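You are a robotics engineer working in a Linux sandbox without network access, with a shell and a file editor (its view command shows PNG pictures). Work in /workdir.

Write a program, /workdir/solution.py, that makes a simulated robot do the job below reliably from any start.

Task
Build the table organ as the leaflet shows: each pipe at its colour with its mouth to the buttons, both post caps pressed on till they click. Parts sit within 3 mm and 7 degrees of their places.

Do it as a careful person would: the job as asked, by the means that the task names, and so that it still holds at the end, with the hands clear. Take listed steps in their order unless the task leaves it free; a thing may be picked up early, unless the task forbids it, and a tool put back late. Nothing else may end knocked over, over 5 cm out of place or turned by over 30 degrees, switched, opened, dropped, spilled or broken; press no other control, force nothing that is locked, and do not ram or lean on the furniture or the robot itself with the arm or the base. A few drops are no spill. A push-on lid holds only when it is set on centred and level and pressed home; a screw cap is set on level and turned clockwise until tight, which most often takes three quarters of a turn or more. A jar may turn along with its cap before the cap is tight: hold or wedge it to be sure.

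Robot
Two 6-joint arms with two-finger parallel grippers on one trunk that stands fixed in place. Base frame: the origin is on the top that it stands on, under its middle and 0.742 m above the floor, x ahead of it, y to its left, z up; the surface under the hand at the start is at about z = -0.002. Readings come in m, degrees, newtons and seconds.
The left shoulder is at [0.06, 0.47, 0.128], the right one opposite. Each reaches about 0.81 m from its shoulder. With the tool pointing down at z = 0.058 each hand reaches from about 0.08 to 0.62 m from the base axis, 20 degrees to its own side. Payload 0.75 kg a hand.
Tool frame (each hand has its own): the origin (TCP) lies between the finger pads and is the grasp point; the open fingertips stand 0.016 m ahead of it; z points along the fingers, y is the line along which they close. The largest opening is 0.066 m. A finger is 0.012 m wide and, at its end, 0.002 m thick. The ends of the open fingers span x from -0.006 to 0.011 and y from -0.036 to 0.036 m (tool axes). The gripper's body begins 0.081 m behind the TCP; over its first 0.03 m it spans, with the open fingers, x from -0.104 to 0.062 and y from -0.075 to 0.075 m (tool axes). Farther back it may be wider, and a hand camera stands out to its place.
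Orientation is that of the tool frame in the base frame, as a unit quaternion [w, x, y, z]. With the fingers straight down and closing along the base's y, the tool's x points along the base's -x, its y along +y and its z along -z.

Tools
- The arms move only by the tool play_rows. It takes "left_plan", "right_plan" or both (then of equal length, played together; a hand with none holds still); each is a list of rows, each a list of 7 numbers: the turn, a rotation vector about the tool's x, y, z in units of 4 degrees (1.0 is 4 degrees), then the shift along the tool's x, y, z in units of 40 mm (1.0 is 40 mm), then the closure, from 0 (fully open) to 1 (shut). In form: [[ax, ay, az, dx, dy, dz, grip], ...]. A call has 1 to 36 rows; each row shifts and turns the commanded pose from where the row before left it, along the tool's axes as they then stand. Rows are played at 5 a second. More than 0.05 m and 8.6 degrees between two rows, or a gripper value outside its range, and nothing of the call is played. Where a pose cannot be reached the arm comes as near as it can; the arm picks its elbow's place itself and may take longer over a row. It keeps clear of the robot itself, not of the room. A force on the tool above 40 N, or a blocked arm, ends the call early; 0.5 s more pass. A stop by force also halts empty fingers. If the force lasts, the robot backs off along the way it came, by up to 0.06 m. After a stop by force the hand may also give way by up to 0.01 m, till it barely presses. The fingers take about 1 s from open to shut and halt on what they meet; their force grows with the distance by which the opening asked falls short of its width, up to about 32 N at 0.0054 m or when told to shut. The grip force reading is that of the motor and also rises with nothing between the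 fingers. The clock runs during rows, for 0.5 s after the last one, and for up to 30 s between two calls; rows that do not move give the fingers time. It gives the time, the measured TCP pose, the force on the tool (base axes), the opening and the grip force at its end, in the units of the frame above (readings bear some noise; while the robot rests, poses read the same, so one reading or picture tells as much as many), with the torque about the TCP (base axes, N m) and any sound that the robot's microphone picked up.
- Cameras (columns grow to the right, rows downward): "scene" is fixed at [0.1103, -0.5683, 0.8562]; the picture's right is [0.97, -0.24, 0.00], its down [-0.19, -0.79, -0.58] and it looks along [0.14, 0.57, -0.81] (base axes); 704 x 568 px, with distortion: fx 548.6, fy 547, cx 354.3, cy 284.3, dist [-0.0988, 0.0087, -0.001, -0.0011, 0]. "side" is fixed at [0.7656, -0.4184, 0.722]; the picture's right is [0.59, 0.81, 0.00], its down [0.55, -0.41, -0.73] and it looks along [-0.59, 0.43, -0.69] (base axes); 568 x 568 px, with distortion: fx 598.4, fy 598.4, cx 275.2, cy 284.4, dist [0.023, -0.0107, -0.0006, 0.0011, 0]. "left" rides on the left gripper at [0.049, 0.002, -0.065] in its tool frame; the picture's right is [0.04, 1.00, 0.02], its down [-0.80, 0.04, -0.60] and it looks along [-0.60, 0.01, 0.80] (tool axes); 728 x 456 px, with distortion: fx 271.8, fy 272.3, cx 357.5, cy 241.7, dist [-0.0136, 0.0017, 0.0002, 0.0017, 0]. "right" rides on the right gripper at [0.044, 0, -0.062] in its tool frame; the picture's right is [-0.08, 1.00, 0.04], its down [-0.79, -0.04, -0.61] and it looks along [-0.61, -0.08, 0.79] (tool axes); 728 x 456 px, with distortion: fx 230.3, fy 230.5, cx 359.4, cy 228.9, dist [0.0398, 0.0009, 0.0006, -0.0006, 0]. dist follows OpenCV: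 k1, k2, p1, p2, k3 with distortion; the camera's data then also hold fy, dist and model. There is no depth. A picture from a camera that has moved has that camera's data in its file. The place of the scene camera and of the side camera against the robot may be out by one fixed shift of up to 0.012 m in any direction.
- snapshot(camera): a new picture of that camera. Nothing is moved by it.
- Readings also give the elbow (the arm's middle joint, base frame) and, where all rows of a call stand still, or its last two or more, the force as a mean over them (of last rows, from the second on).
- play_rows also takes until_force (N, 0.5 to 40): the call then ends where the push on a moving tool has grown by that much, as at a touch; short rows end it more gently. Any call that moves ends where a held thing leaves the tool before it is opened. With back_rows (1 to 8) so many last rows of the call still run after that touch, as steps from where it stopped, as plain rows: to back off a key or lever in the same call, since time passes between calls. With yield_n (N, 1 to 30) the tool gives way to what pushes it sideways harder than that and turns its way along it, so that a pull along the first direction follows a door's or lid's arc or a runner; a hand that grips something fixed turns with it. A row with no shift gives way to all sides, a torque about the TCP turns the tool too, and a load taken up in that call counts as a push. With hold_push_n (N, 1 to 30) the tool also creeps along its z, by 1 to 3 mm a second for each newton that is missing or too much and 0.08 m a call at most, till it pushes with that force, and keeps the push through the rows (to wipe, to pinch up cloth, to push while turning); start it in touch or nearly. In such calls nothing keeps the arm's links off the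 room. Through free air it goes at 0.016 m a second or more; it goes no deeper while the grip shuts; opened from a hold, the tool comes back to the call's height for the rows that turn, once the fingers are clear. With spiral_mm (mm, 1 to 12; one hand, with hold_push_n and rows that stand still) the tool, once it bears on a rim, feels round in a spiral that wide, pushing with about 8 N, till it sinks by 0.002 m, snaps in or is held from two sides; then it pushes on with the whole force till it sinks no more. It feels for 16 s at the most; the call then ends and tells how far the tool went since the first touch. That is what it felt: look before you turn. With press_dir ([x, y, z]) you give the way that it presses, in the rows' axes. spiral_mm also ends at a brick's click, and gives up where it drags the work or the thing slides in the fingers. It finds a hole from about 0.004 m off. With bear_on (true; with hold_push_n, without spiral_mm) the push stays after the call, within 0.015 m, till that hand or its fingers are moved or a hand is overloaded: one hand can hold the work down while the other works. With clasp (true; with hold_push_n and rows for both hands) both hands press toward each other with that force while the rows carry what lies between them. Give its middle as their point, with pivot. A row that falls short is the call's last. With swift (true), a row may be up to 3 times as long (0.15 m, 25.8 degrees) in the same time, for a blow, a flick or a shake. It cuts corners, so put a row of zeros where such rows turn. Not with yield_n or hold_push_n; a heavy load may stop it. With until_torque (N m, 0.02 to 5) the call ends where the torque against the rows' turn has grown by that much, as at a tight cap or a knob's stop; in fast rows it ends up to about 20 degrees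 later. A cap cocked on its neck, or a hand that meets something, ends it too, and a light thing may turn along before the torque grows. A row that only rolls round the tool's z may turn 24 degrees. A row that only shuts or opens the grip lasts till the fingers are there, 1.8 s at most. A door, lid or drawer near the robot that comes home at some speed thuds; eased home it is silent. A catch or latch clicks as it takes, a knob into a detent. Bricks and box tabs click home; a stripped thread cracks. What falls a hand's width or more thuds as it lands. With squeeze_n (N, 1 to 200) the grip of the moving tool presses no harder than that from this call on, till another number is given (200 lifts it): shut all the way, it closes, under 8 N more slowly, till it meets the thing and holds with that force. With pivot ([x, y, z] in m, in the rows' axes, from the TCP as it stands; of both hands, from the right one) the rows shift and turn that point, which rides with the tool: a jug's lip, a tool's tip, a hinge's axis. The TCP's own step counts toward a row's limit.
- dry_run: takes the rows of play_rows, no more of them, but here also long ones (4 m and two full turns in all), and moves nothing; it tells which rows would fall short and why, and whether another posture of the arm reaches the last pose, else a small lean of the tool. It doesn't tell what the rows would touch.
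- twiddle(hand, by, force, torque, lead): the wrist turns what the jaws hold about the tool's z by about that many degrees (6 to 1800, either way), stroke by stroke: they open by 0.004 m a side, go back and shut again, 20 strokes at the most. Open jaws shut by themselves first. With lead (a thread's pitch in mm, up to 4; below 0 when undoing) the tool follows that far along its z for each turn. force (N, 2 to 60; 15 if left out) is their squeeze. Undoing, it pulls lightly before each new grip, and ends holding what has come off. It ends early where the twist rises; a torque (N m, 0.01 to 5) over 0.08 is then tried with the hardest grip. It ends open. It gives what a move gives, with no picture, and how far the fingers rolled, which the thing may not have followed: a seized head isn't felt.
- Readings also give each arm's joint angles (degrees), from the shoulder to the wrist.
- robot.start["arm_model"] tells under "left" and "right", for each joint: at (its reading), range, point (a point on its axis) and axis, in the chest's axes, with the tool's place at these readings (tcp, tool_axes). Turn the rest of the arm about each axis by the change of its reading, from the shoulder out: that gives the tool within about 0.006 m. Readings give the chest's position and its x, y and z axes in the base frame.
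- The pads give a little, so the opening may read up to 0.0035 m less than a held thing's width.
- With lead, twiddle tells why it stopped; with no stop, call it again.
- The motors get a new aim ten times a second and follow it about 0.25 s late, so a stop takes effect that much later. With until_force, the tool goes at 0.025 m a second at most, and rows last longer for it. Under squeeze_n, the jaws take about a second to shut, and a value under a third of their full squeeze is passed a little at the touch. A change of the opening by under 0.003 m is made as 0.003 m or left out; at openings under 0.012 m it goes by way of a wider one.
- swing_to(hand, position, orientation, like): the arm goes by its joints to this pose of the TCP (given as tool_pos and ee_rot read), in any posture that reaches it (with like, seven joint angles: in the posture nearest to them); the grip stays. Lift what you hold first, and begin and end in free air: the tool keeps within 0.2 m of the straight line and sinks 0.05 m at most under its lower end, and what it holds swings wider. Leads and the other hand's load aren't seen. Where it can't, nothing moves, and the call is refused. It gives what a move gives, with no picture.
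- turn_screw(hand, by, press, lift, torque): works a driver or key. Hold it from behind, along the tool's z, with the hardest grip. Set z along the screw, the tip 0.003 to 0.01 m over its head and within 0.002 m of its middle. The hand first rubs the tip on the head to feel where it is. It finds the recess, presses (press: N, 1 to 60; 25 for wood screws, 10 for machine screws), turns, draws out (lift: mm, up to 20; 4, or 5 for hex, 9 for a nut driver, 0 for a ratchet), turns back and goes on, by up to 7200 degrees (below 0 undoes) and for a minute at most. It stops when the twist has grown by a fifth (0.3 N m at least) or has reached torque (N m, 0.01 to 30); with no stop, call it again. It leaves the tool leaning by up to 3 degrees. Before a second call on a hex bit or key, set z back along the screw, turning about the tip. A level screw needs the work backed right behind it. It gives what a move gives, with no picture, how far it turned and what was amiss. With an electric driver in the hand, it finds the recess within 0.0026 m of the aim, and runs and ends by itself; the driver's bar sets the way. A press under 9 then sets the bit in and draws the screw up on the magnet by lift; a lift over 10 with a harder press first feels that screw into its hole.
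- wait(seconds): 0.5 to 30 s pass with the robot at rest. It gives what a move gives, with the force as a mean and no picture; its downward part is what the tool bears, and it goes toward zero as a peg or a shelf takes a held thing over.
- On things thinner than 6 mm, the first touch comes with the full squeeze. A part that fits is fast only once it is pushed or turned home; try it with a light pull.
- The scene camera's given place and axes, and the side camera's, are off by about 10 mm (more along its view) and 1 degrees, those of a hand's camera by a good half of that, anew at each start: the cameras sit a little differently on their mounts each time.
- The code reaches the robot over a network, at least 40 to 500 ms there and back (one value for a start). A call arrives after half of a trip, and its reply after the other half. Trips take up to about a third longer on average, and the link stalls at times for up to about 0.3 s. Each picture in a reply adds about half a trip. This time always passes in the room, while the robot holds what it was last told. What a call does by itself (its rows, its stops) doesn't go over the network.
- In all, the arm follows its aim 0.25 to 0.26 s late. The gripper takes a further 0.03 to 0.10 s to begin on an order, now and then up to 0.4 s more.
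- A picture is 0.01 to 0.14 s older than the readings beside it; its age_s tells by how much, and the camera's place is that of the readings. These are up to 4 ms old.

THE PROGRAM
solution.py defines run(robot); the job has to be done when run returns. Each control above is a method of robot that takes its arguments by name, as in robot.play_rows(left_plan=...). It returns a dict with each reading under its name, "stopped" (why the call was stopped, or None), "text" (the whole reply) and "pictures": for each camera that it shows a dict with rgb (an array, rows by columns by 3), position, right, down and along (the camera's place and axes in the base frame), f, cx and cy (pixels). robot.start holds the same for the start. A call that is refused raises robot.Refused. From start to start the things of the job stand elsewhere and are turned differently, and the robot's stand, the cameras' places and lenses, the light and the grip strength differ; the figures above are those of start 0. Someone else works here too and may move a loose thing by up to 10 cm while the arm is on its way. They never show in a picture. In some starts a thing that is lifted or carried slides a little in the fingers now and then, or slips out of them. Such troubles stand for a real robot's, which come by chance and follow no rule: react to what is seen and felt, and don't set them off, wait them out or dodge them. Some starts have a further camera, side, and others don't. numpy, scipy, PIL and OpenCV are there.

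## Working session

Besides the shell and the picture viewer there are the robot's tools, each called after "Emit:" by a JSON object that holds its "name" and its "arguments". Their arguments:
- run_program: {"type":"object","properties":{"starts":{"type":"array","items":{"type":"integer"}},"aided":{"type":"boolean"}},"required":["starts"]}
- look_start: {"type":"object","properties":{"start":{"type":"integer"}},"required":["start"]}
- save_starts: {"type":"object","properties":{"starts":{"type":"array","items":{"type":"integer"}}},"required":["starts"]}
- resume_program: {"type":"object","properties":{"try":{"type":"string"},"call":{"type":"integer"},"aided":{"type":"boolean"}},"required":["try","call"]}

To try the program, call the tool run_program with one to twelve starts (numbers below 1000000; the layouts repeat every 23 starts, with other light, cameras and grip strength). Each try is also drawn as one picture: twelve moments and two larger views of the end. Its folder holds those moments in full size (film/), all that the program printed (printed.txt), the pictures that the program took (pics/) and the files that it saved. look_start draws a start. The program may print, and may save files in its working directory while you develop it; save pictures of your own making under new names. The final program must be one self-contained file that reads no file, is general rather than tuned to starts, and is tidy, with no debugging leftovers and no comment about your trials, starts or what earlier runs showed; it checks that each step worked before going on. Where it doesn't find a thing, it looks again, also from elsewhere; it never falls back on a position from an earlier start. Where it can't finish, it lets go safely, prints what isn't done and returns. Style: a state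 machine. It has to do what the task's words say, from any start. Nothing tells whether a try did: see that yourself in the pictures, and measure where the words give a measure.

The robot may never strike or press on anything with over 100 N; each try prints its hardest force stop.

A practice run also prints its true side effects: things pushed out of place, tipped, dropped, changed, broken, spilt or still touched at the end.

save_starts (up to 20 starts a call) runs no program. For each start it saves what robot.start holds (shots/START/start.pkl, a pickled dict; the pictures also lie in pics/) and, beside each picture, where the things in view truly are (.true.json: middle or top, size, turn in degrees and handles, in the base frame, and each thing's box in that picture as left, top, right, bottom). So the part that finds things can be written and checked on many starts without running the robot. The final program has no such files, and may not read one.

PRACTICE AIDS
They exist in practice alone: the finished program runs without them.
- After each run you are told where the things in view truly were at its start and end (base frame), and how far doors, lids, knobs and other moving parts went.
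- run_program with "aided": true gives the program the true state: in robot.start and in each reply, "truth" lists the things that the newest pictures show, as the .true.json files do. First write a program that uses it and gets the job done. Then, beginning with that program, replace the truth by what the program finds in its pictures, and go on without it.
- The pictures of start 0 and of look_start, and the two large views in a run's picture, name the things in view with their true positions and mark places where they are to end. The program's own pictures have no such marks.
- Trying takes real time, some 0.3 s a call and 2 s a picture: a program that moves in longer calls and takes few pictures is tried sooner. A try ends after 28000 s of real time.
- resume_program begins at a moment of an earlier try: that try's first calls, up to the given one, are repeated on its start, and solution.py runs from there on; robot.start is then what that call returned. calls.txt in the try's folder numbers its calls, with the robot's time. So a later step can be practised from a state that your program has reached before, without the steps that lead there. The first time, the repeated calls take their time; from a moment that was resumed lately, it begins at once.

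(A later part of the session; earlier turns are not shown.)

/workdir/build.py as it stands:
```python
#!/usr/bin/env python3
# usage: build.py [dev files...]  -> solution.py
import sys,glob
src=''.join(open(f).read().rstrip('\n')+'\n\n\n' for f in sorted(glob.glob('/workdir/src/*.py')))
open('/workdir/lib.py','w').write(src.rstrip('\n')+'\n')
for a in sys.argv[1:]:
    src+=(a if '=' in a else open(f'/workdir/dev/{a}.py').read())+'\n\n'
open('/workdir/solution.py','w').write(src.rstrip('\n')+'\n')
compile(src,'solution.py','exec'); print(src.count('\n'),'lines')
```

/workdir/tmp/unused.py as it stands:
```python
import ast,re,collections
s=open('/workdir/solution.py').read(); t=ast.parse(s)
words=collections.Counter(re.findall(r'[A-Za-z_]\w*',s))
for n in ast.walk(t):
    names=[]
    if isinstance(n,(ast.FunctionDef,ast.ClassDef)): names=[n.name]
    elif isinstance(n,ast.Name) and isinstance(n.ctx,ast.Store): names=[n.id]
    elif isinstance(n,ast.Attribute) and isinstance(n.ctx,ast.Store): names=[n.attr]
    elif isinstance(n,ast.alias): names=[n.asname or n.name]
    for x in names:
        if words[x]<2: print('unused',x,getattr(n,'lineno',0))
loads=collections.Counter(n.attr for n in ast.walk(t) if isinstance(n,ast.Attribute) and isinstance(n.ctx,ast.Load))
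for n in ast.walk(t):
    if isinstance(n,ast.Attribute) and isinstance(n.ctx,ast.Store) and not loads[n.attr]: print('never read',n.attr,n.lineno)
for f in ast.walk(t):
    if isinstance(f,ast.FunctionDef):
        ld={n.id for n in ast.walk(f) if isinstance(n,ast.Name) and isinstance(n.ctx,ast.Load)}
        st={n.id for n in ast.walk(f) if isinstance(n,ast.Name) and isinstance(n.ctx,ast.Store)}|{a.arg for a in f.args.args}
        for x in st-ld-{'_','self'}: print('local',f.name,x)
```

Emit:
{"name": "run_program", "arguments": {"starts": [207,208,209,210,211,212,213,214,215,216,217,218], "aided": true}}

```text
start 207: the program ran to its end; ended at 246 s after 118 calls; force stops 0; side effects: none; picture: runs/033_start207/film.png
truly, at the start (base frame, m): pipe rack middle [0.191, -0.02, 0.017], turned 97.0 degrees; red tipped pipe middle [0.405, -0.258, 0.093], turned 1.0 degrees; organ button middle [0.257, 0.171, 0.023], turned 63.0 degrees; orange tipped pipe middle [0.353, 0.232, 0.085], turned -168.0 degrees; organ button middle [0.293, 0.224, 0.023], turned 120.0 degrees; yellow tipped pipe middle [0.41, -0.309, 0.078], turned -168.0 degrees; organ button middle [0.267, 0.297, 0.023], turned 39.0 degrees; green tipped pipe middle [0.359, 0.181, 0.074], turned 96.0 degrees; organ button middle [0.216, 0.301, 0.023], turned 67.0 degrees; teal tipped pipe middle [0.415, -0.359, 0.068], turned 96.0 degrees; organ button middle [0.323, -0.183, 0.023], turned 158.0 degrees; blue tipped pipe middle [0.343, 0.334, 0.063], turned 96.0 degrees; organ button middle [0.28, -0.235, 0.023], turned -154.0 degrees; purple tipped pipe middle [0.348, 0.283, 0.058], turned 0.0 degrees; organ button middle [0.283, -0.329, 0.023], turned -65.0 degrees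; white tipped pipe middle [0.393, -0.178, 0.055], turned 92.0 degrees
truly, at the end (base frame, m): pipe rack middle [0.191, -0.02, 0.017], turned 97.0 degrees; red tipped pipe middle [0.405, -0.258, 0.093], turned 1.0 degrees; organ button middle [0.257, 0.171, 0.023], turned 63.0 degrees; orange tipped pipe middle [0.353, 0.232, 0.085], turned -168.0 degrees; organ button middle [0.293, 0.224, 0.023], turned 120.0 degrees; yellow tipped pipe middle [0.41, -0.309, 0.078], turned -168.0 degrees; organ button middle [0.267, 0.297, 0.023], turned 39.0 degrees; green tipped pipe middle [0.359, 0.181, 0.074], turned 96.0 degrees; organ button middle [0.216, 0.301, 0.023], turned 67.0 degrees; teal tipped pipe middle [0.415, -0.359, 0.068], turned 96.0 degrees; organ button middle [0.323, -0.183, 0.023], turned 158.0 degrees; blue tipped pipe middle [0.343, 0.334, 0.063], turned 96.0 degrees; organ button middle [0.28, -0.235, 0.023], turned -154.0 degrees; purple tipped pipe middle [0.348, 0.283, 0.058], turned 0.0 degrees; organ button middle [0.283, -0.329, 0.023], turned -65.0 degrees; white tipped pipe middle [0.393, -0.178, 0.055], turned 92.0 degrees
cap[-150 -310  -37] cap[-199  324  -31] b[ -78 -412  -25] order ok
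Not done: rack

start 208: the program ran to its end; ended at 230 s after 119 calls; force stops 0; side effects: none; picture: runs/033_start208/film.png
truly, at the start (base frame, m): pipe rack middle [0.236, -0.04, 0.018], turned 85.0 degrees; red tipped pipe middle [0.431, -0.404, 0.098], turned -82.0 degrees; organ button middle [0.35, 0.179, 0.024], turned -50.0 degrees; orange tipped pipe middle [0.407, 0.33, 0.089], turned 7.0 degrees; organ button middle [0.27, 0.237, 0.024], turned -169.0 degrees; yellow tipped pipe middle [0.429, -0.35, 0.082], turned 92.0 degrees; organ button middle [0.352, 0.289, 0.024], turned -105.0 degrees; green tipped pipe middle [0.426, -0.242, 0.078], turned -4.0 degrees; organ button middle [0.262, 0.378, 0.017], turned -139.0 degrees; teal tipped pipe middle [0.41, 0.222, 0.071], turned 92.0 degrees; organ button middle [0.364, -0.273, 0.024], turned -137.0 degrees; blue tipped pipe middle [0.412, 0.168, 0.066], turned -90.0 degrees; organ button middle [0.365, -0.317, 0.024], turned 141.0 degrees; purple tipped pipe middle [0.408, 0.276, 0.061], turned 92.0 degrees; organ button middle [0.345, -0.355, 0.024], turned -100.0 degrees; white tipped pipe middle [0.427, -0.296, 0.058], turned -92.0 degrees
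truly, at the end (base frame, m): pipe rack middle [0.236, -0.04, 0.018], turned 85.0 degrees; red tipped pipe middle [0.431, -0.404, 0.098], turned -82.0 degrees; organ button middle [0.35, 0.179, 0.024], turned -50.0 degrees; orange tipped pipe middle [0.407, 0.33, 0.089], turned 7.0 degrees; organ button middle [0.27, 0.237, 0.024], turned -169.0 degrees; yellow tipped pipe middle [0.429, -0.35, 0.082], turned 92.0 degrees; organ button middle [0.352, 0.289, 0.024], turned -105.0 degrees; green tipped pipe middle [0.426, -0.242, 0.078], turned -4.0 degrees; organ button middle [0.262, 0.378, 0.017], turned -139.0 degrees; teal tipped pipe middle [0.41, 0.222, 0.071], turned 92.0 degrees; organ button middle [0.364, -0.273, 0.024], turned -137.0 degrees; blue tipped pipe middle [0.412, 0.168, 0.066], turned -90.0 degrees; organ button middle [0.365, -0.317, 0.024], turned 141.0 degrees; purple tipped pipe middle [0.408, 0.276, 0.061], turned 92.0 degrees; organ button middle [0.345, -0.355, 0.024], turned -100.0 degrees; white tipped pipe middle [0.427, -0.296, 0.058], turned -92.0 degrees
cap[-194  340  -35] cap[-224 -308  -38] b[ -87 -399  -29] order ok
Not done: rack

start 209: the program ran to its end; ended at 211 s after 116 calls; force stops 0; side effects: none; picture: runs/033_start209/film.png
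truly, at the start (base frame, m): pipe rack middle [0.222, -0.031, 0.014], turned 103.0 degrees; red tipped pipe middle [0.468, -0.234, 0.093], turned 103.0 degrees; organ button middle [0.281, 0.218, 0.02], turned -175.0 degrees; orange tipped pipe middle [0.325, 0.364, 0.084], turned 17.0 degrees; organ button middle [0.247, 0.237, 0.02], turned -141.0 degrees; yellow tipped pipe middle [0.337, 0.312, 0.077], turned 10.0 degrees; organ button middle [0.235, 0.288, 0.02], turned -70.0 degrees; green tipped pipe middle [0.362, 0.21, 0.073], turned 109.0 degrees; organ button middle [0.222, 0.339, 0.02], turned -77.0 degrees; teal tipped pipe middle [0.455, -0.182, 0.067], turned -72.0 degrees; organ button middle [0.422, -0.176, 0.02], turned 15.0 degrees; blue tipped pipe middle [0.492, -0.336, 0.061], turned -172.0 degrees; organ button middle [0.405, -0.224, 0.02], turned -154.0 degrees; purple tipped pipe middle [0.48, -0.285, 0.056], turned 14.0 degrees; organ button middle [0.429, -0.277, 0.02], turned 155.0 degrees; white tipped pipe middle [0.35, 0.261, 0.053], turned -73.0 degrees
truly, at the end (base frame, m): pipe rack middle [0.222, -0.031, 0.014], turned 103.0 degrees; red tipped pipe middle [0.468, -0.234, 0.093], turned 103.0 degrees; organ button middle [0.281, 0.218, 0.02], turned -175.0 degrees; orange tipped pipe middle [0.325, 0.364, 0.084], turned 17.0 degrees; organ button middle [0.247, 0.237, 0.02], turned -141.0 degrees; yellow tipped pipe middle [0.337, 0.312, 0.077], turned 10.0 degrees; organ button middle [0.235, 0.288, 0.02], turned -70.0 degrees; green tipped pipe middle [0.362, 0.21, 0.073], turned 109.0 degrees; organ button middle [0.222, 0.339, 0.02], turned -77.0 degrees; teal tipped pipe middle [0.455, -0.182, 0.067], turned -72.0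 degrees; organ button middle [0.422, -0.176, 0.02], turned 15.0 degrees; blue tipped pipe middle [0.492, -0.336, 0.061], turned -172.0 degrees; organ button middle [0.405, -0.224, 0.02], turned -154.0 degrees; purple tipped pipe middle [0.48, -0.285, 0.056], turned 14.0 degrees; organ button middle [0.429, -0.277, 0.02], turned 155.0 degrees; white tipped pipe middle [0.35, 0.261, 0.053], turned -73.0 degrees
blue pipe[  34 -375   12] purple pipe[  34 -320    6] cap[-230  228  -44] cap[-191 -336  -36] b[ -28 -241  -26] b[ -17 -301  -25] b[ -97 -391  -28] order ok
Not done: rack

start 210: the program ran to its end; ended at 248 s after 120 calls; force stops 0; side effects: none; picture: runs/033_start210/film.png
truly, at the start (base frame, m): pipe rack middle [0.256, -0.052, 0.01], turned 98.0 degrees; red tipped pipe middle [0.411, 0.294, 0.088], turned 0.0 degrees; organ button middle [0.317, 0.179, 0.016], turned -28.0 degrees; orange tipped pipe middle [0.406, 0.347, 0.08], turned 96.0 degrees; organ button middle [0.377, 0.2, 0.016], turned 41.0 degrees; yellow tipped pipe middle [0.416, 0.242, 0.073], turned 96.0 degrees; organ button middle [0.275, 0.241, 0.016], turned -133.0 degrees; green tipped pipe middle [0.473, -0.315, 0.069], turned -169.0 degrees; organ button middle [0.37, 0.363, 0.016], turned -87.0 degrees; teal tipped pipe middle [0.478, -0.367, 0.062], turned -169.0 degrees; organ button middle [0.38, -0.207, 0.016], turned 111.0 degrees; blue tipped pipe middle [0.468, -0.263, 0.057], turned -78.0 degrees; organ button middle [0.398, -0.286, 0.016], turned 85.0 degrees; purple tipped pipe middle [0.462, -0.21, 0.052], turned -87.0 degrees; organ button middle [0.368, -0.326, 0.016], turned 109.0 degrees; white tipped pipe middle [0.422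, 0.19, 0.049], turned 3.0 degrees
truly, at the end (base frame, m): pipe rack middle [0.256, -0.052, 0.01], turned 98.0 degrees; red tipped pipe middle [0.411, 0.294, 0.088], turned 0.0 degrees; organ button middle [0.317, 0.179, 0.016], turned -28.0 degrees; orange tipped pipe middle [0.406, 0.347, 0.08], turned 96.0 degrees; organ button middle [0.377, 0.2, 0.016], turned 41.0 degrees; yellow tipped pipe middle [0.416, 0.242, 0.073], turned 96.0 degrees; organ button middle [0.275, 0.241, 0.016], turned -133.0 degrees; green tipped pipe middle [0.473, -0.315, 0.069], turned -169.0 degrees; organ button middle [0.37, 0.363, 0.016], turned -87.0 degrees; teal tipped pipe middle [0.478, -0.367, 0.062], turned -169.0 degrees; organ button middle [0.38, -0.207, 0.016], turned 111.0 degrees; blue tipped pipe middle [0.468, -0.263, 0.057], turned -78.0 degrees; organ button middle [0.398, -0.286, 0.016], turned 85.0 degrees; purple tipped pipe middle [0.462, -0.21, 0.052], turned -87.0 degrees; organ button middle [0.368, -0.326, 0.016], turned 109.0 degrees; white tipped pipe middle [0.422, 0.19, 0.049], turned 3.0 degrees
cap[-160  326  -37] cap[-163 -331  -39] b[ -44 -453  -36] order ok
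Not done: rack

start 211: the program ran to its end; ended at 243 s after 116 calls; force stops 0; side effects: none; picture: runs/033_start211/film.png
truly, at the start (base frame, m): pipe rack middle [0.23, -0.034, 0.012], turned 102.0 degrees; red tipped pipe middle [0.353, 0.288, 0.089], turned 102.0 degrees; organ button middle [0.308, 0.21, 0.018], turned -56.0 degrees; orange tipped pipe middle [0.463, -0.251, 0.08], turned -84.0 degrees; organ button middle [0.262, 0.216, 0.018], turned -173.0 degrees; yellow tipped pipe middle [0.483, -0.352, 0.074], turned 102.0 degrees; organ button middle [0.295, 0.26, 0.018], turned 78.0 degrees; green tipped pipe middle [0.452, -0.2, 0.07], turned 102.0 degrees; organ button middle [0.272, 0.329, 0.018], turned 119.0 degrees; teal tipped pipe middle [0.342, 0.338, 0.063], turned -162.0 degrees; organ button middle [0.352, -0.197, 0.018], turned 176.0 degrees; blue tipped pipe middle [0.473, -0.301, 0.058], turned 102.0 degrees; organ button middle [0.396, -0.254, 0.018], turned 125.0 degrees; purple tipped pipe middle [0.363, 0.237, 0.053], turned 6.0 degrees; organ button middle [0.429, -0.348, 0.018], turned -34.0 degrees; white tipped pipe middle [0.373, 0.186, 0.05], turned 108.0 degrees
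truly, at the end (base frame, m): pipe rack middle [0.23, -0.034, 0.012], turned 102.0 degrees; red tipped pipe middle [0.353, 0.288, 0.089], turned 102.0 degrees; organ button middle [0.308, 0.21, 0.018], turned -56.0 degrees; orange tipped pipe middle [0.463, -0.251, 0.08], turned -84.0 degrees; organ button middle [0.262, 0.216, 0.018], turned -173.0 degrees; yellow tipped pipe middle [0.483, -0.352, 0.074], turned 102.0 degrees; organ button middle [0.295, 0.26, 0.018], turned 78.0 degrees; green tipped pipe middle [0.452, -0.2, 0.07], turned 102.0 degrees; organ button middle [0.272, 0.329, 0.018], turned 119.0 degrees; teal tipped pipe middle [0.342, 0.338, 0.063], turned -162.0 degrees; organ button middle [0.352, -0.197, 0.018], turned 176.0 degrees; blue tipped pipe middle [0.473, -0.301, 0.058], turned 102.0 degrees; organ button middle [0.396, -0.254, 0.018], turned 125.0 degrees; purple tipped pipe middle [0.363, 0.237, 0.053], turned 6.0 degrees; organ button middle [0.429, -0.348, 0.018], turned -34.0 degrees; white tipped pipe middle [0.373, 0.186, 0.05], turned 108.0 degrees
cap[-233 -331  -35] cap[-238  326  -34] b[ -81 -449  -39] order ok
Not done: rack

start 212: the program ran to its end; ended at 213 s after 116 calls; force stops 0; side effects: none; picture: runs/033_start212/film.png
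truly, at the start (base frame, m): pipe rack middle [0.232, -0.058, 0.01], turned 104.0 degrees; red tipped pipe middle [0.447, -0.267, 0.091], turned -169.0 degrees; organ button middle [0.327, 0.175, 0.017], turned -124.0 degrees; orange tipped pipe middle [0.383, 0.195, 0.082], turned -76.0 degrees; organ button middle [0.293, 0.23, 0.017], turned 92.0 degrees; yellow tipped pipe middle [0.462, -0.374, 0.075], turned -88.0 degrees; organ button middle [0.308, 0.273, 0.017], turned 72.0 degrees; green tipped pipe middle [0.361, 0.355, 0.07], turned 14.0 degrees; organ button middle [0.309, 0.311, 0.017], turned -67.0 degrees; teal tipped pipe middle [0.369, 0.302, 0.064], turned -76.0 degrees; organ button middle [0.372, -0.202, 0.017], turned 137.0 degrees; blue tipped pipe middle [0.376, 0.249, 0.058], turned 12.0 degrees; organ button middle [0.34, -0.281, 0.017], turned 156.0 degrees; purple tipped pipe middle [0.454, -0.32, 0.053], turned 98.0 degrees; organ button middle [0.392, -0.282, 0.017], turned -101.0 degrees; white tipped pipe middle [0.44, -0.213, 0.05], turned 104.0 degrees
truly, at the end (base frame, m): pipe rack middle [0.232, -0.058, 0.01], turned 104.0 degrees; red tipped pipe middle [0.447, -0.267, 0.091], turned -169.0 degrees; organ button middle [0.327, 0.175, 0.017], turned -124.0 degrees; orange tipped pipe middle [0.383, 0.195, 0.082], turned -76.0 degrees; organ button middle [0.293, 0.23, 0.017], turned 92.0 degrees; yellow tipped pipe middle [0.462, -0.374, 0.075], turned -88.0 degrees; organ button middle [0.308, 0.273, 0.017], turned 72.0 degrees; green tipped pipe middle [0.361, 0.355, 0.07], turned 14.0 degrees; organ button middle [0.309, 0.311, 0.017], turned -67.0 degrees; teal tipped pipe middle [0.369, 0.302, 0.064], turned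 -76.0 degrees; organ button middle [0.372, -0.202, 0.017], turned 137.0 degrees; blue tipped pipe middle [0.376, 0.249, 0.058], turned 12.0 degrees; organ button middle [0.34, -0.281, 0.017], turned 156.0 degrees; purple tipped pipe middle [0.454, -0.32, 0.053], turned 98.0 degrees; organ button middle [0.392, -0.282, 0.017], turned -101.0 degrees; white tipped pipe middle [0.44, -0.213, 0.05], turned 104.0 degrees
cap[-198 -315  -29] cap[-214  235  -34] b[ -65 -441  -37] order ok
Not done: rack

start 213: the program ran to its end; ended at 314 s after 155 calls; force stops 0; side effects: none; picture: runs/033_start213/film.png
truly, at the start (base frame, m): pipe rack middle [0.277, 0.08, 0.017], turned 96.0 degrees; red tipped pipe middle [0.432, 0.381, 0.096], turned 95.0 degrees; organ button middle [0.406, 0.249, 0.023], turned -105.0 degrees; orange tipped pipe middle [0.441, 0.276, 0.087], turned -177.0 degrees; organ button middle [0.315, 0.305, 0.023], turned -159.0 degrees; yellow tipped pipe middle [0.489, -0.233, 0.08], turned 95.0 degrees; organ button middle [0.283, 0.327, 0.023], turned -177.0 degrees; green tipped pipe middle [0.427, 0.434, 0.076], turned 101.0 degrees; organ button middle [0.343, 0.455, 0.023], turned 149.0 degrees; teal tipped pipe middle [0.484, -0.18, 0.069], turned -177.0 degrees; organ button middle [0.416, -0.108, 0.023], turned -50.0 degrees; blue tipped pipe middle [0.436, 0.329, 0.064], turned 95.0 degrees; organ button middle [0.347, -0.209, 0.023], turned 179.0 degrees; purple tipped pipe middle [0.494, -0.286, 0.059], turned 101.0 degrees; organ button middle [0.402, -0.237, 0.023], turned 101.0 degrees; white tipped pipe middle [0.479, -0.127, 0.056], turned 95.0 degrees
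truly, at the end (base frame, m): pipe rack middle [0.277, 0.08, 0.017], turned 96.0 degrees; red tipped pipe middle [0.432, 0.381, 0.096], turned 95.0 degrees; organ button middle [0.406, 0.249, 0.023], turned -105.0 degrees; orange tipped pipe middle [0.441, 0.276, 0.087], turned -177.0 degrees; organ button middle [0.315, 0.305, 0.023], turned -159.0 degrees; yellow tipped pipe middle [0.489, -0.233, 0.08], turned 95.0 degrees; organ button middle [0.283, 0.327, 0.023], turned -177.0 degrees; green tipped pipe middle [0.427, 0.434, 0.076], turned 101.0 degrees; organ button middle [0.343, 0.455, 0.023], turned 149.0 degrees; teal tipped pipe middle [0.484, -0.18, 0.069], turned -177.0 degrees; organ button middle [0.416, -0.108, 0.023], turned -50.0 degrees; blue tipped pipe middle [0.436, 0.329, 0.064], turned 95.0 degrees; organ button middle [0.347, -0.209, 0.023], turned 179.0 degrees; purple tipped pipe middle [0.494, -0.286, 0.059], turned 101.0 degrees; organ button middle [0.402, -0.237, 0.023], turned 101.0 degrees; white tipped pipe middle [0.479, -0.127, 0.056], turned 95.0 degrees
cap[-200  250  -36] cap[-258 -275  -48] b[ -75 -376  -25] order ok
Not done: rack

start 214: the program ran to its end; ended at 228 s after 114 calls; force stops 0; side effects: none; picture: runs/033_start214/film.png
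truly, at the start (base frame, m): pipe rack middle [0.242, 0.017, 0.011], turned 91.0 degrees; red tipped pipe middle [0.437, -0.248, 0.092], turned -88.0 degrees; organ button middle [0.34, 0.207, 0.017], turned 155.0 degrees; orange tipped pipe middle [0.42, 0.274, 0.083], turned -82.0 degrees; organ button middle [0.361, 0.25, 0.017], turned -124.0 degrees; yellow tipped pipe middle [0.422, 0.219, 0.075], turned -178.0 degrees; organ button middle [0.31, 0.324, 0.017], turned -147.0 degrees; green tipped pipe middle [0.441, -0.356, 0.071], turned 8.0 degrees; organ button middle [0.311, 0.419, 0.017], turned 60.0 degrees; teal tipped pipe middle [0.439, -0.302, 0.065], turned 92.0 degrees; organ button middle [0.346, -0.194, 0.017], turned -171.0 degrees; blue tipped pipe middle [0.436, -0.194, 0.059], turned -93.0 degrees; organ button middle [0.376, -0.263, 0.017], turned -89.0 degrees; purple tipped pipe middle [0.419, 0.328, 0.054], turned 176.0 degrees; organ button middle [0.362, -0.297, 0.017], turned 86.0 degrees; white tipped pipe middle [0.417, 0.382, 0.051], turned 92.0 degrees
truly, at the end (base frame, m): pipe rack middle [0.242, 0.017, 0.011], turned 91.0 degrees; red tipped pipe middle [0.437, -0.248, 0.092], turned -88.0 degrees; organ button middle [0.34, 0.207, 0.017], turned 155.0 degrees; orange tipped pipe middle [0.42, 0.274, 0.083], turned -82.0 degrees; organ button middle [0.361, 0.25, 0.017], turned -124.0 degrees; yellow tipped pipe middle [0.422, 0.219, 0.075], turned -178.0 degrees; organ button middle [0.31, 0.324, 0.017], turned -147.0 degrees; green tipped pipe middle [0.441, -0.356, 0.071], turned 8.0 degrees; organ button middle [0.311, 0.419, 0.017], turned 60.0 degrees; teal tipped pipe middle [0.439, -0.302, 0.065], turned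 92.0 degrees; organ button middle [0.346, -0.194, 0.017], turned -171.0 degrees; blue tipped pipe middle [0.436, -0.194, 0.059], turned -93.0 degrees; organ button middle [0.376, -0.263, 0.017], turned -89.0 degrees; purple tipped pipe middle [0.419, 0.328, 0.054], turned 176.0 degrees; organ button middle [0.362, -0.297, 0.017], turned 86.0 degrees; white tipped pipe middle [0.417, 0.382, 0.051], turned 92.0 degrees
cap[-211 -256  -38] cap[-124  284  -34] b[ -25 -347  -29] order ok
Not done: rack

start 215: the program ran to its end; ended at 239 s after 116 calls; force stops 0; side effects: none; picture: runs/033_start215/film.png
truly, at the start (base frame, m): pipe rack middle [0.258, 0.084, 0.017], turned 94.0 degrees; red tipped pipe middle [0.464, -0.156, 0.095], turned -86.0 degrees; organ button middle [0.38, 0.305, 0.023], turned 168.0 degrees; orange tipped pipe middle [0.429, 0.4, 0.086], turned -88.0 degrees; organ button middle [0.345, 0.36, 0.023], turned 28.0 degrees; yellow tipped pipe middle [0.436, 0.295, 0.079], turned 94.0 degrees; organ button middle [0.324, 0.393, 0.023], turned 2.0 degrees; green tipped pipe middle [0.426, 0.452, 0.076], turned 94.0 degrees; organ button middle [0.305, 0.515, 0.016], turned 164.0 degrees; teal tipped pipe middle [0.471, -0.26, 0.069], turned 94.0 degrees; organ button middle [0.373, -0.09, 0.023], turned -7.0 degrees; blue tipped pipe middle [0.432, 0.348, 0.064], turned 178.0 degrees; organ button middle [0.425, -0.159, 0.023], turned -154.0 degrees; purple tipped pipe middle [0.468, -0.208, 0.058], turned 94.0 degrees; organ button middle [0.332, -0.211, 0.023], turned -143.0 degrees; white tipped pipe middle [0.461, -0.103, 0.056], turned 94.0 degrees
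truly, at the end (base frame, m): pipe rack middle [0.258, 0.084, 0.017], turned 94.0 degrees; red tipped pipe middle [0.464, -0.156, 0.095], turned -86.0 degrees; organ button middle [0.38, 0.305, 0.023], turned 168.0 degrees; orange tipped pipe middle [0.429, 0.4, 0.086], turned -88.0 degrees; organ button middle [0.345, 0.36, 0.023], turned 28.0 degrees; yellow tipped pipe middle [0.436, 0.295, 0.079], turned 94.0 degrees; organ button middle [0.324, 0.393, 0.023], turned 2.0 degrees; green tipped pipe middle [0.426, 0.452, 0.076], turned 94.0 degrees; organ button middle [0.305, 0.515, 0.016], turned 164.0 degrees; teal tipped pipe middle [0.471, -0.26, 0.069], turned 94.0 degrees; organ button middle [0.373, -0.09, 0.023], turned -7.0 degrees; blue tipped pipe middle [0.432, 0.348, 0.064], turned 178.0 degrees; organ button middle [0.425, -0.159, 0.023], turned -154.0 degrees; purple tipped pipe middle [0.468, -0.208, 0.058], turned 94.0 degrees; organ button middle [0.332, -0.211, 0.023], turned -143.0 degrees; white tipped pipe middle [0.461, -0.103, 0.056], turned 94.0 degrees
cap[-200  263  -37] cap[-147 -321  -39] b[ -16 -332  -27] order ok
Not done: rack

start 216: the program ran to its end; ended at 240 s after 116 calls; force stops 0; side effects: none; picture: runs/033_start216/film.png
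truly, at the start (base frame, m): pipe rack middle [0.228, 0.002, 0.014], turned 92.0 degrees; red tipped pipe middle [0.42, 0.188, 0.092], turned 90.0 degrees; organ button middle [0.37, 0.226, 0.02], turned -160.0 degrees; orange tipped pipe middle [0.422, -0.267, 0.083], turned 90.0 degrees; organ button middle [0.315, 0.24, 0.02], turned -78.0 degrees; yellow tipped pipe middle [0.42, 0.293, 0.076], turned -84.0 degrees; organ button middle [0.35, 0.323, 0.02], turned 85.0 degrees; green tipped pipe middle [0.42, 0.346, 0.072], turned 90.0 degrees; organ button middle [0.468, 0.418, 0.012], turned -68.0 degrees; teal tipped pipe middle [0.422, -0.319, 0.066], turned 174.0 degrees; organ button middle [0.368, -0.236, 0.02], turned -86.0 degrees; blue tipped pipe middle [0.422, -0.214, 0.061], turned 90.0 degrees; organ button middle [0.294, -0.269, 0.02], turned -165.0 degrees; purple tipped pipe middle [0.422, -0.372, 0.055], turned -6.0 degrees; organ button middle [0.339, -0.329, 0.02], turned -130.0 degrees; white tipped pipe middle [0.42, 0.241, 0.053], turned 6.0 degrees
truly, at the end (base frame, m): pipe rack middle [0.228, 0.002, 0.014], turned 92.0 degrees; red tipped pipe middle [0.42, 0.188, 0.092], turned 90.0 degrees; organ button middle [0.37, 0.226, 0.02], turned -160.0 degrees; orange tipped pipe middle [0.422, -0.267, 0.083], turned 90.0 degrees; organ button middle [0.315, 0.24, 0.02], turned -78.0 degrees; yellow tipped pipe middle [0.42, 0.293, 0.076], turned -84.0 degrees; organ button middle [0.35, 0.323, 0.02], turned 85.0 degrees; green tipped pipe middle [0.42, 0.346, 0.072], turned 90.0 degrees; organ button middle [0.468, 0.418, 0.012], turned -68.0 degrees; teal tipped pipe middle [0.422, -0.319, 0.066], turned 174.0 degrees; organ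 button middle [0.368, -0.236, 0.02], turned -86.0 degrees; blue tipped pipe middle [0.422, -0.214, 0.061], turned 90.0 degrees; organ button middle [0.294, -0.269, 0.02], turned -165.0 degrees; purple tipped pipe middle [0.422, -0.372, 0.055], turned -6.0 degrees; organ button middle [0.339, -0.329, 0.02], turned -130.0 degrees; white tipped pipe middle [0.42, 0.241, 0.053], turned 6.0 degrees
green pipe[ 26 375  30] cap[-167  325  -24] cap[-185 -313  -32] b[  -5 -418  -26] b[-42 350 -23] b[ 79 449 -28] order ok
Not done: rack

start 217: the program ran to its end; ended at 229 s after 118 calls; force stops 0; side effects: none; picture: runs/033_start217/film.png
truly, at the start (base frame, m): pipe rack middle [0.248, -0.045, 0.016], turned 92.0 degrees; red tipped pipe middle [0.447, -0.293, 0.095], turned 93.0 degrees; organ button middle [0.314, 0.154, 0.023], turned 89.0 degrees; orange tipped pipe middle [0.413, 0.265, 0.086], turned 2.0 degrees; organ button middle [0.259, 0.205, 0.023], turned 8.0 degrees; yellow tipped pipe middle [0.416, 0.213, 0.079], turned -175.0 degrees; organ button middle [0.379, 0.246, 0.023], turned -166.0 degrees; green tipped pipe middle [0.419, 0.16, 0.075], turned 88.0 degrees; organ button middle [0.375, 0.325, 0.023], turned -175.0 degrees; teal tipped pipe middle [0.444, -0.241, 0.069], turned 93.0 degrees; organ button middle [0.364, -0.265, 0.023], turned 149.0 degrees; blue tipped pipe middle [0.454, -0.398, 0.063], turned 93.0 degrees; organ button middle [0.342, -0.3, 0.023], turned -114.0 degrees; purple tipped pipe middle [0.41, 0.318, 0.058], turned 9.0 degrees; organ button middle [0.382, -0.298, 0.023], turned 132.0 degrees; white tipped pipe middle [0.45, -0.346, 0.055], turned 99.0 degrees
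truly, at the end (base frame, m): pipe rack middle [0.248, -0.045, 0.016], turned 92.0 degrees; red tipped pipe middle [0.447, -0.293, 0.095], turned 93.0 degrees; organ button middle [0.314, 0.154, 0.023], turned 89.0 degrees; orange tipped pipe middle [0.413, 0.265, 0.086], turned 2.0 degrees; organ button middle [0.259, 0.205, 0.023], turned 8.0 degrees; yellow tipped pipe middle [0.416, 0.213, 0.079], turned -175.0 degrees; organ button middle [0.379, 0.246, 0.023], turned -166.0 degrees; green tipped pipe middle [0.419, 0.16, 0.075], turned 88.0 degrees; organ button middle [0.375, 0.325, 0.023], turned -175.0 degrees; teal tipped pipe middle [0.444, -0.241, 0.069], turned 93.0 degrees; organ button middle [0.364, -0.265, 0.023], turned 149.0 degrees; blue tipped pipe middle [0.454, -0.398, 0.063], turned 93.0 degrees; organ button middle [0.342, -0.3, 0.023], turned -114.0 degrees; purple tipped pipe middle [0.41, 0.318, 0.058], turned 9.0 degrees; organ button middle [0.382, -0.298, 0.023], turned 132.0 degrees; white tipped pipe middle [0.45, -0.346, 0.055], turned 99.0 degrees
cap[-154 -350  -31] cap[-138  328  -28] b[ -89 -402  -28] order ok
Not done: rack

start 218: the program ran to its end; ended at 258 s after 118 calls; force stops 0; side effects: none; picture: runs/033_start218/film.png
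truly, at the start (base frame, m): pipe rack middle [0.256, -0.026, 0.01], turned -88.0 degrees; red tipped pipe middle [0.443, 0.146, 0.086], turned -8.0 degrees; organ button middle [0.319, 0.15, 0.016], turned -80.0 degrees; orange tipped pipe middle [0.421, -0.399, 0.078], turned -86.0 degrees; organ button middle [0.371, 0.204, 0.016], turned 65.0 degrees; yellow tipped pipe middle [0.425, -0.296, 0.071], turned 88.0 degrees; organ button middle [0.362, 0.263, 0.016], turned 151.0 degrees; green tipped pipe middle [0.449, 0.3, 0.067], turned 90.0 degrees; organ button middle [0.401, 0.316, 0.016], turned -97.0 degrees; teal tipped pipe middle [0.423, -0.347, 0.061], turned 89.0 degrees; organ button middle [0.355, -0.216, 0.016], turned 25.0 degrees; blue tipped pipe middle [0.447, 0.249, 0.056], turned 175.0 degrees; organ button middle [0.291, -0.287, 0.016], turned 71.0 degrees; purple tipped pipe middle [0.445, 0.198, 0.05], turned 176.0 degrees; organ button middle [0.356, -0.333, 0.016], turned 34.0 degrees; white tipped pipe middle [0.428, -0.245, 0.048], turned 4.0 degrees
truly, at the end (base frame, m): pipe rack middle [0.256, -0.026, 0.01], turned -88.0 degrees; red tipped pipe middle [0.443, 0.146, 0.086], turned -8.0 degrees; organ button middle [0.319, 0.15, 0.016], turned -80.0 degrees; orange tipped pipe middle [0.421, -0.399, 0.078], turned -86.0 degrees; organ button middle [0.371, 0.204, 0.016], turned 65.0 degrees; yellow tipped pipe middle [0.425, -0.296, 0.071], turned 88.0 degrees; organ button middle [0.362, 0.263, 0.016], turned 151.0 degrees; green tipped pipe middle [0.449, 0.3, 0.067], turned 90.0 degrees; organ button middle [0.401, 0.316, 0.016], turned -97.0 degrees; teal tipped pipe middle [0.423, -0.347, 0.061], turned 89.0 degrees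; organ button middle [0.355, -0.216, 0.016], turned 25.0 degrees; blue tipped pipe middle [0.447, 0.249, 0.056], turned 175.0 degrees; organ button middle [0.291, -0.287, 0.016], turned 71.0 degrees; purple tipped pipe middle [0.445, 0.198, 0.05], turned 176.0 degrees; organ button middle [0.356, -0.333, 0.016], turned 34.0 degrees; white tipped pipe middle [0.428, -0.245, 0.048], turned 4.0 degrees
cap[-194  356  -37] cap[-247 -339  -42] b[  73 -464  -29] order ok
Not done: rack
```

```bash
cd /workdir && python3 build.py && python3 tmp/unused.py && md5sum solution.py && cp solution.py tmp/final_b.py && df -h /workdir | tail -1
```

```text
2454 lines
unused run 2451
f6d7ef62cc2e8e101a30b09b1f2172b2  solution.py
/dev/vda        252G   30G   52G  37% /
```

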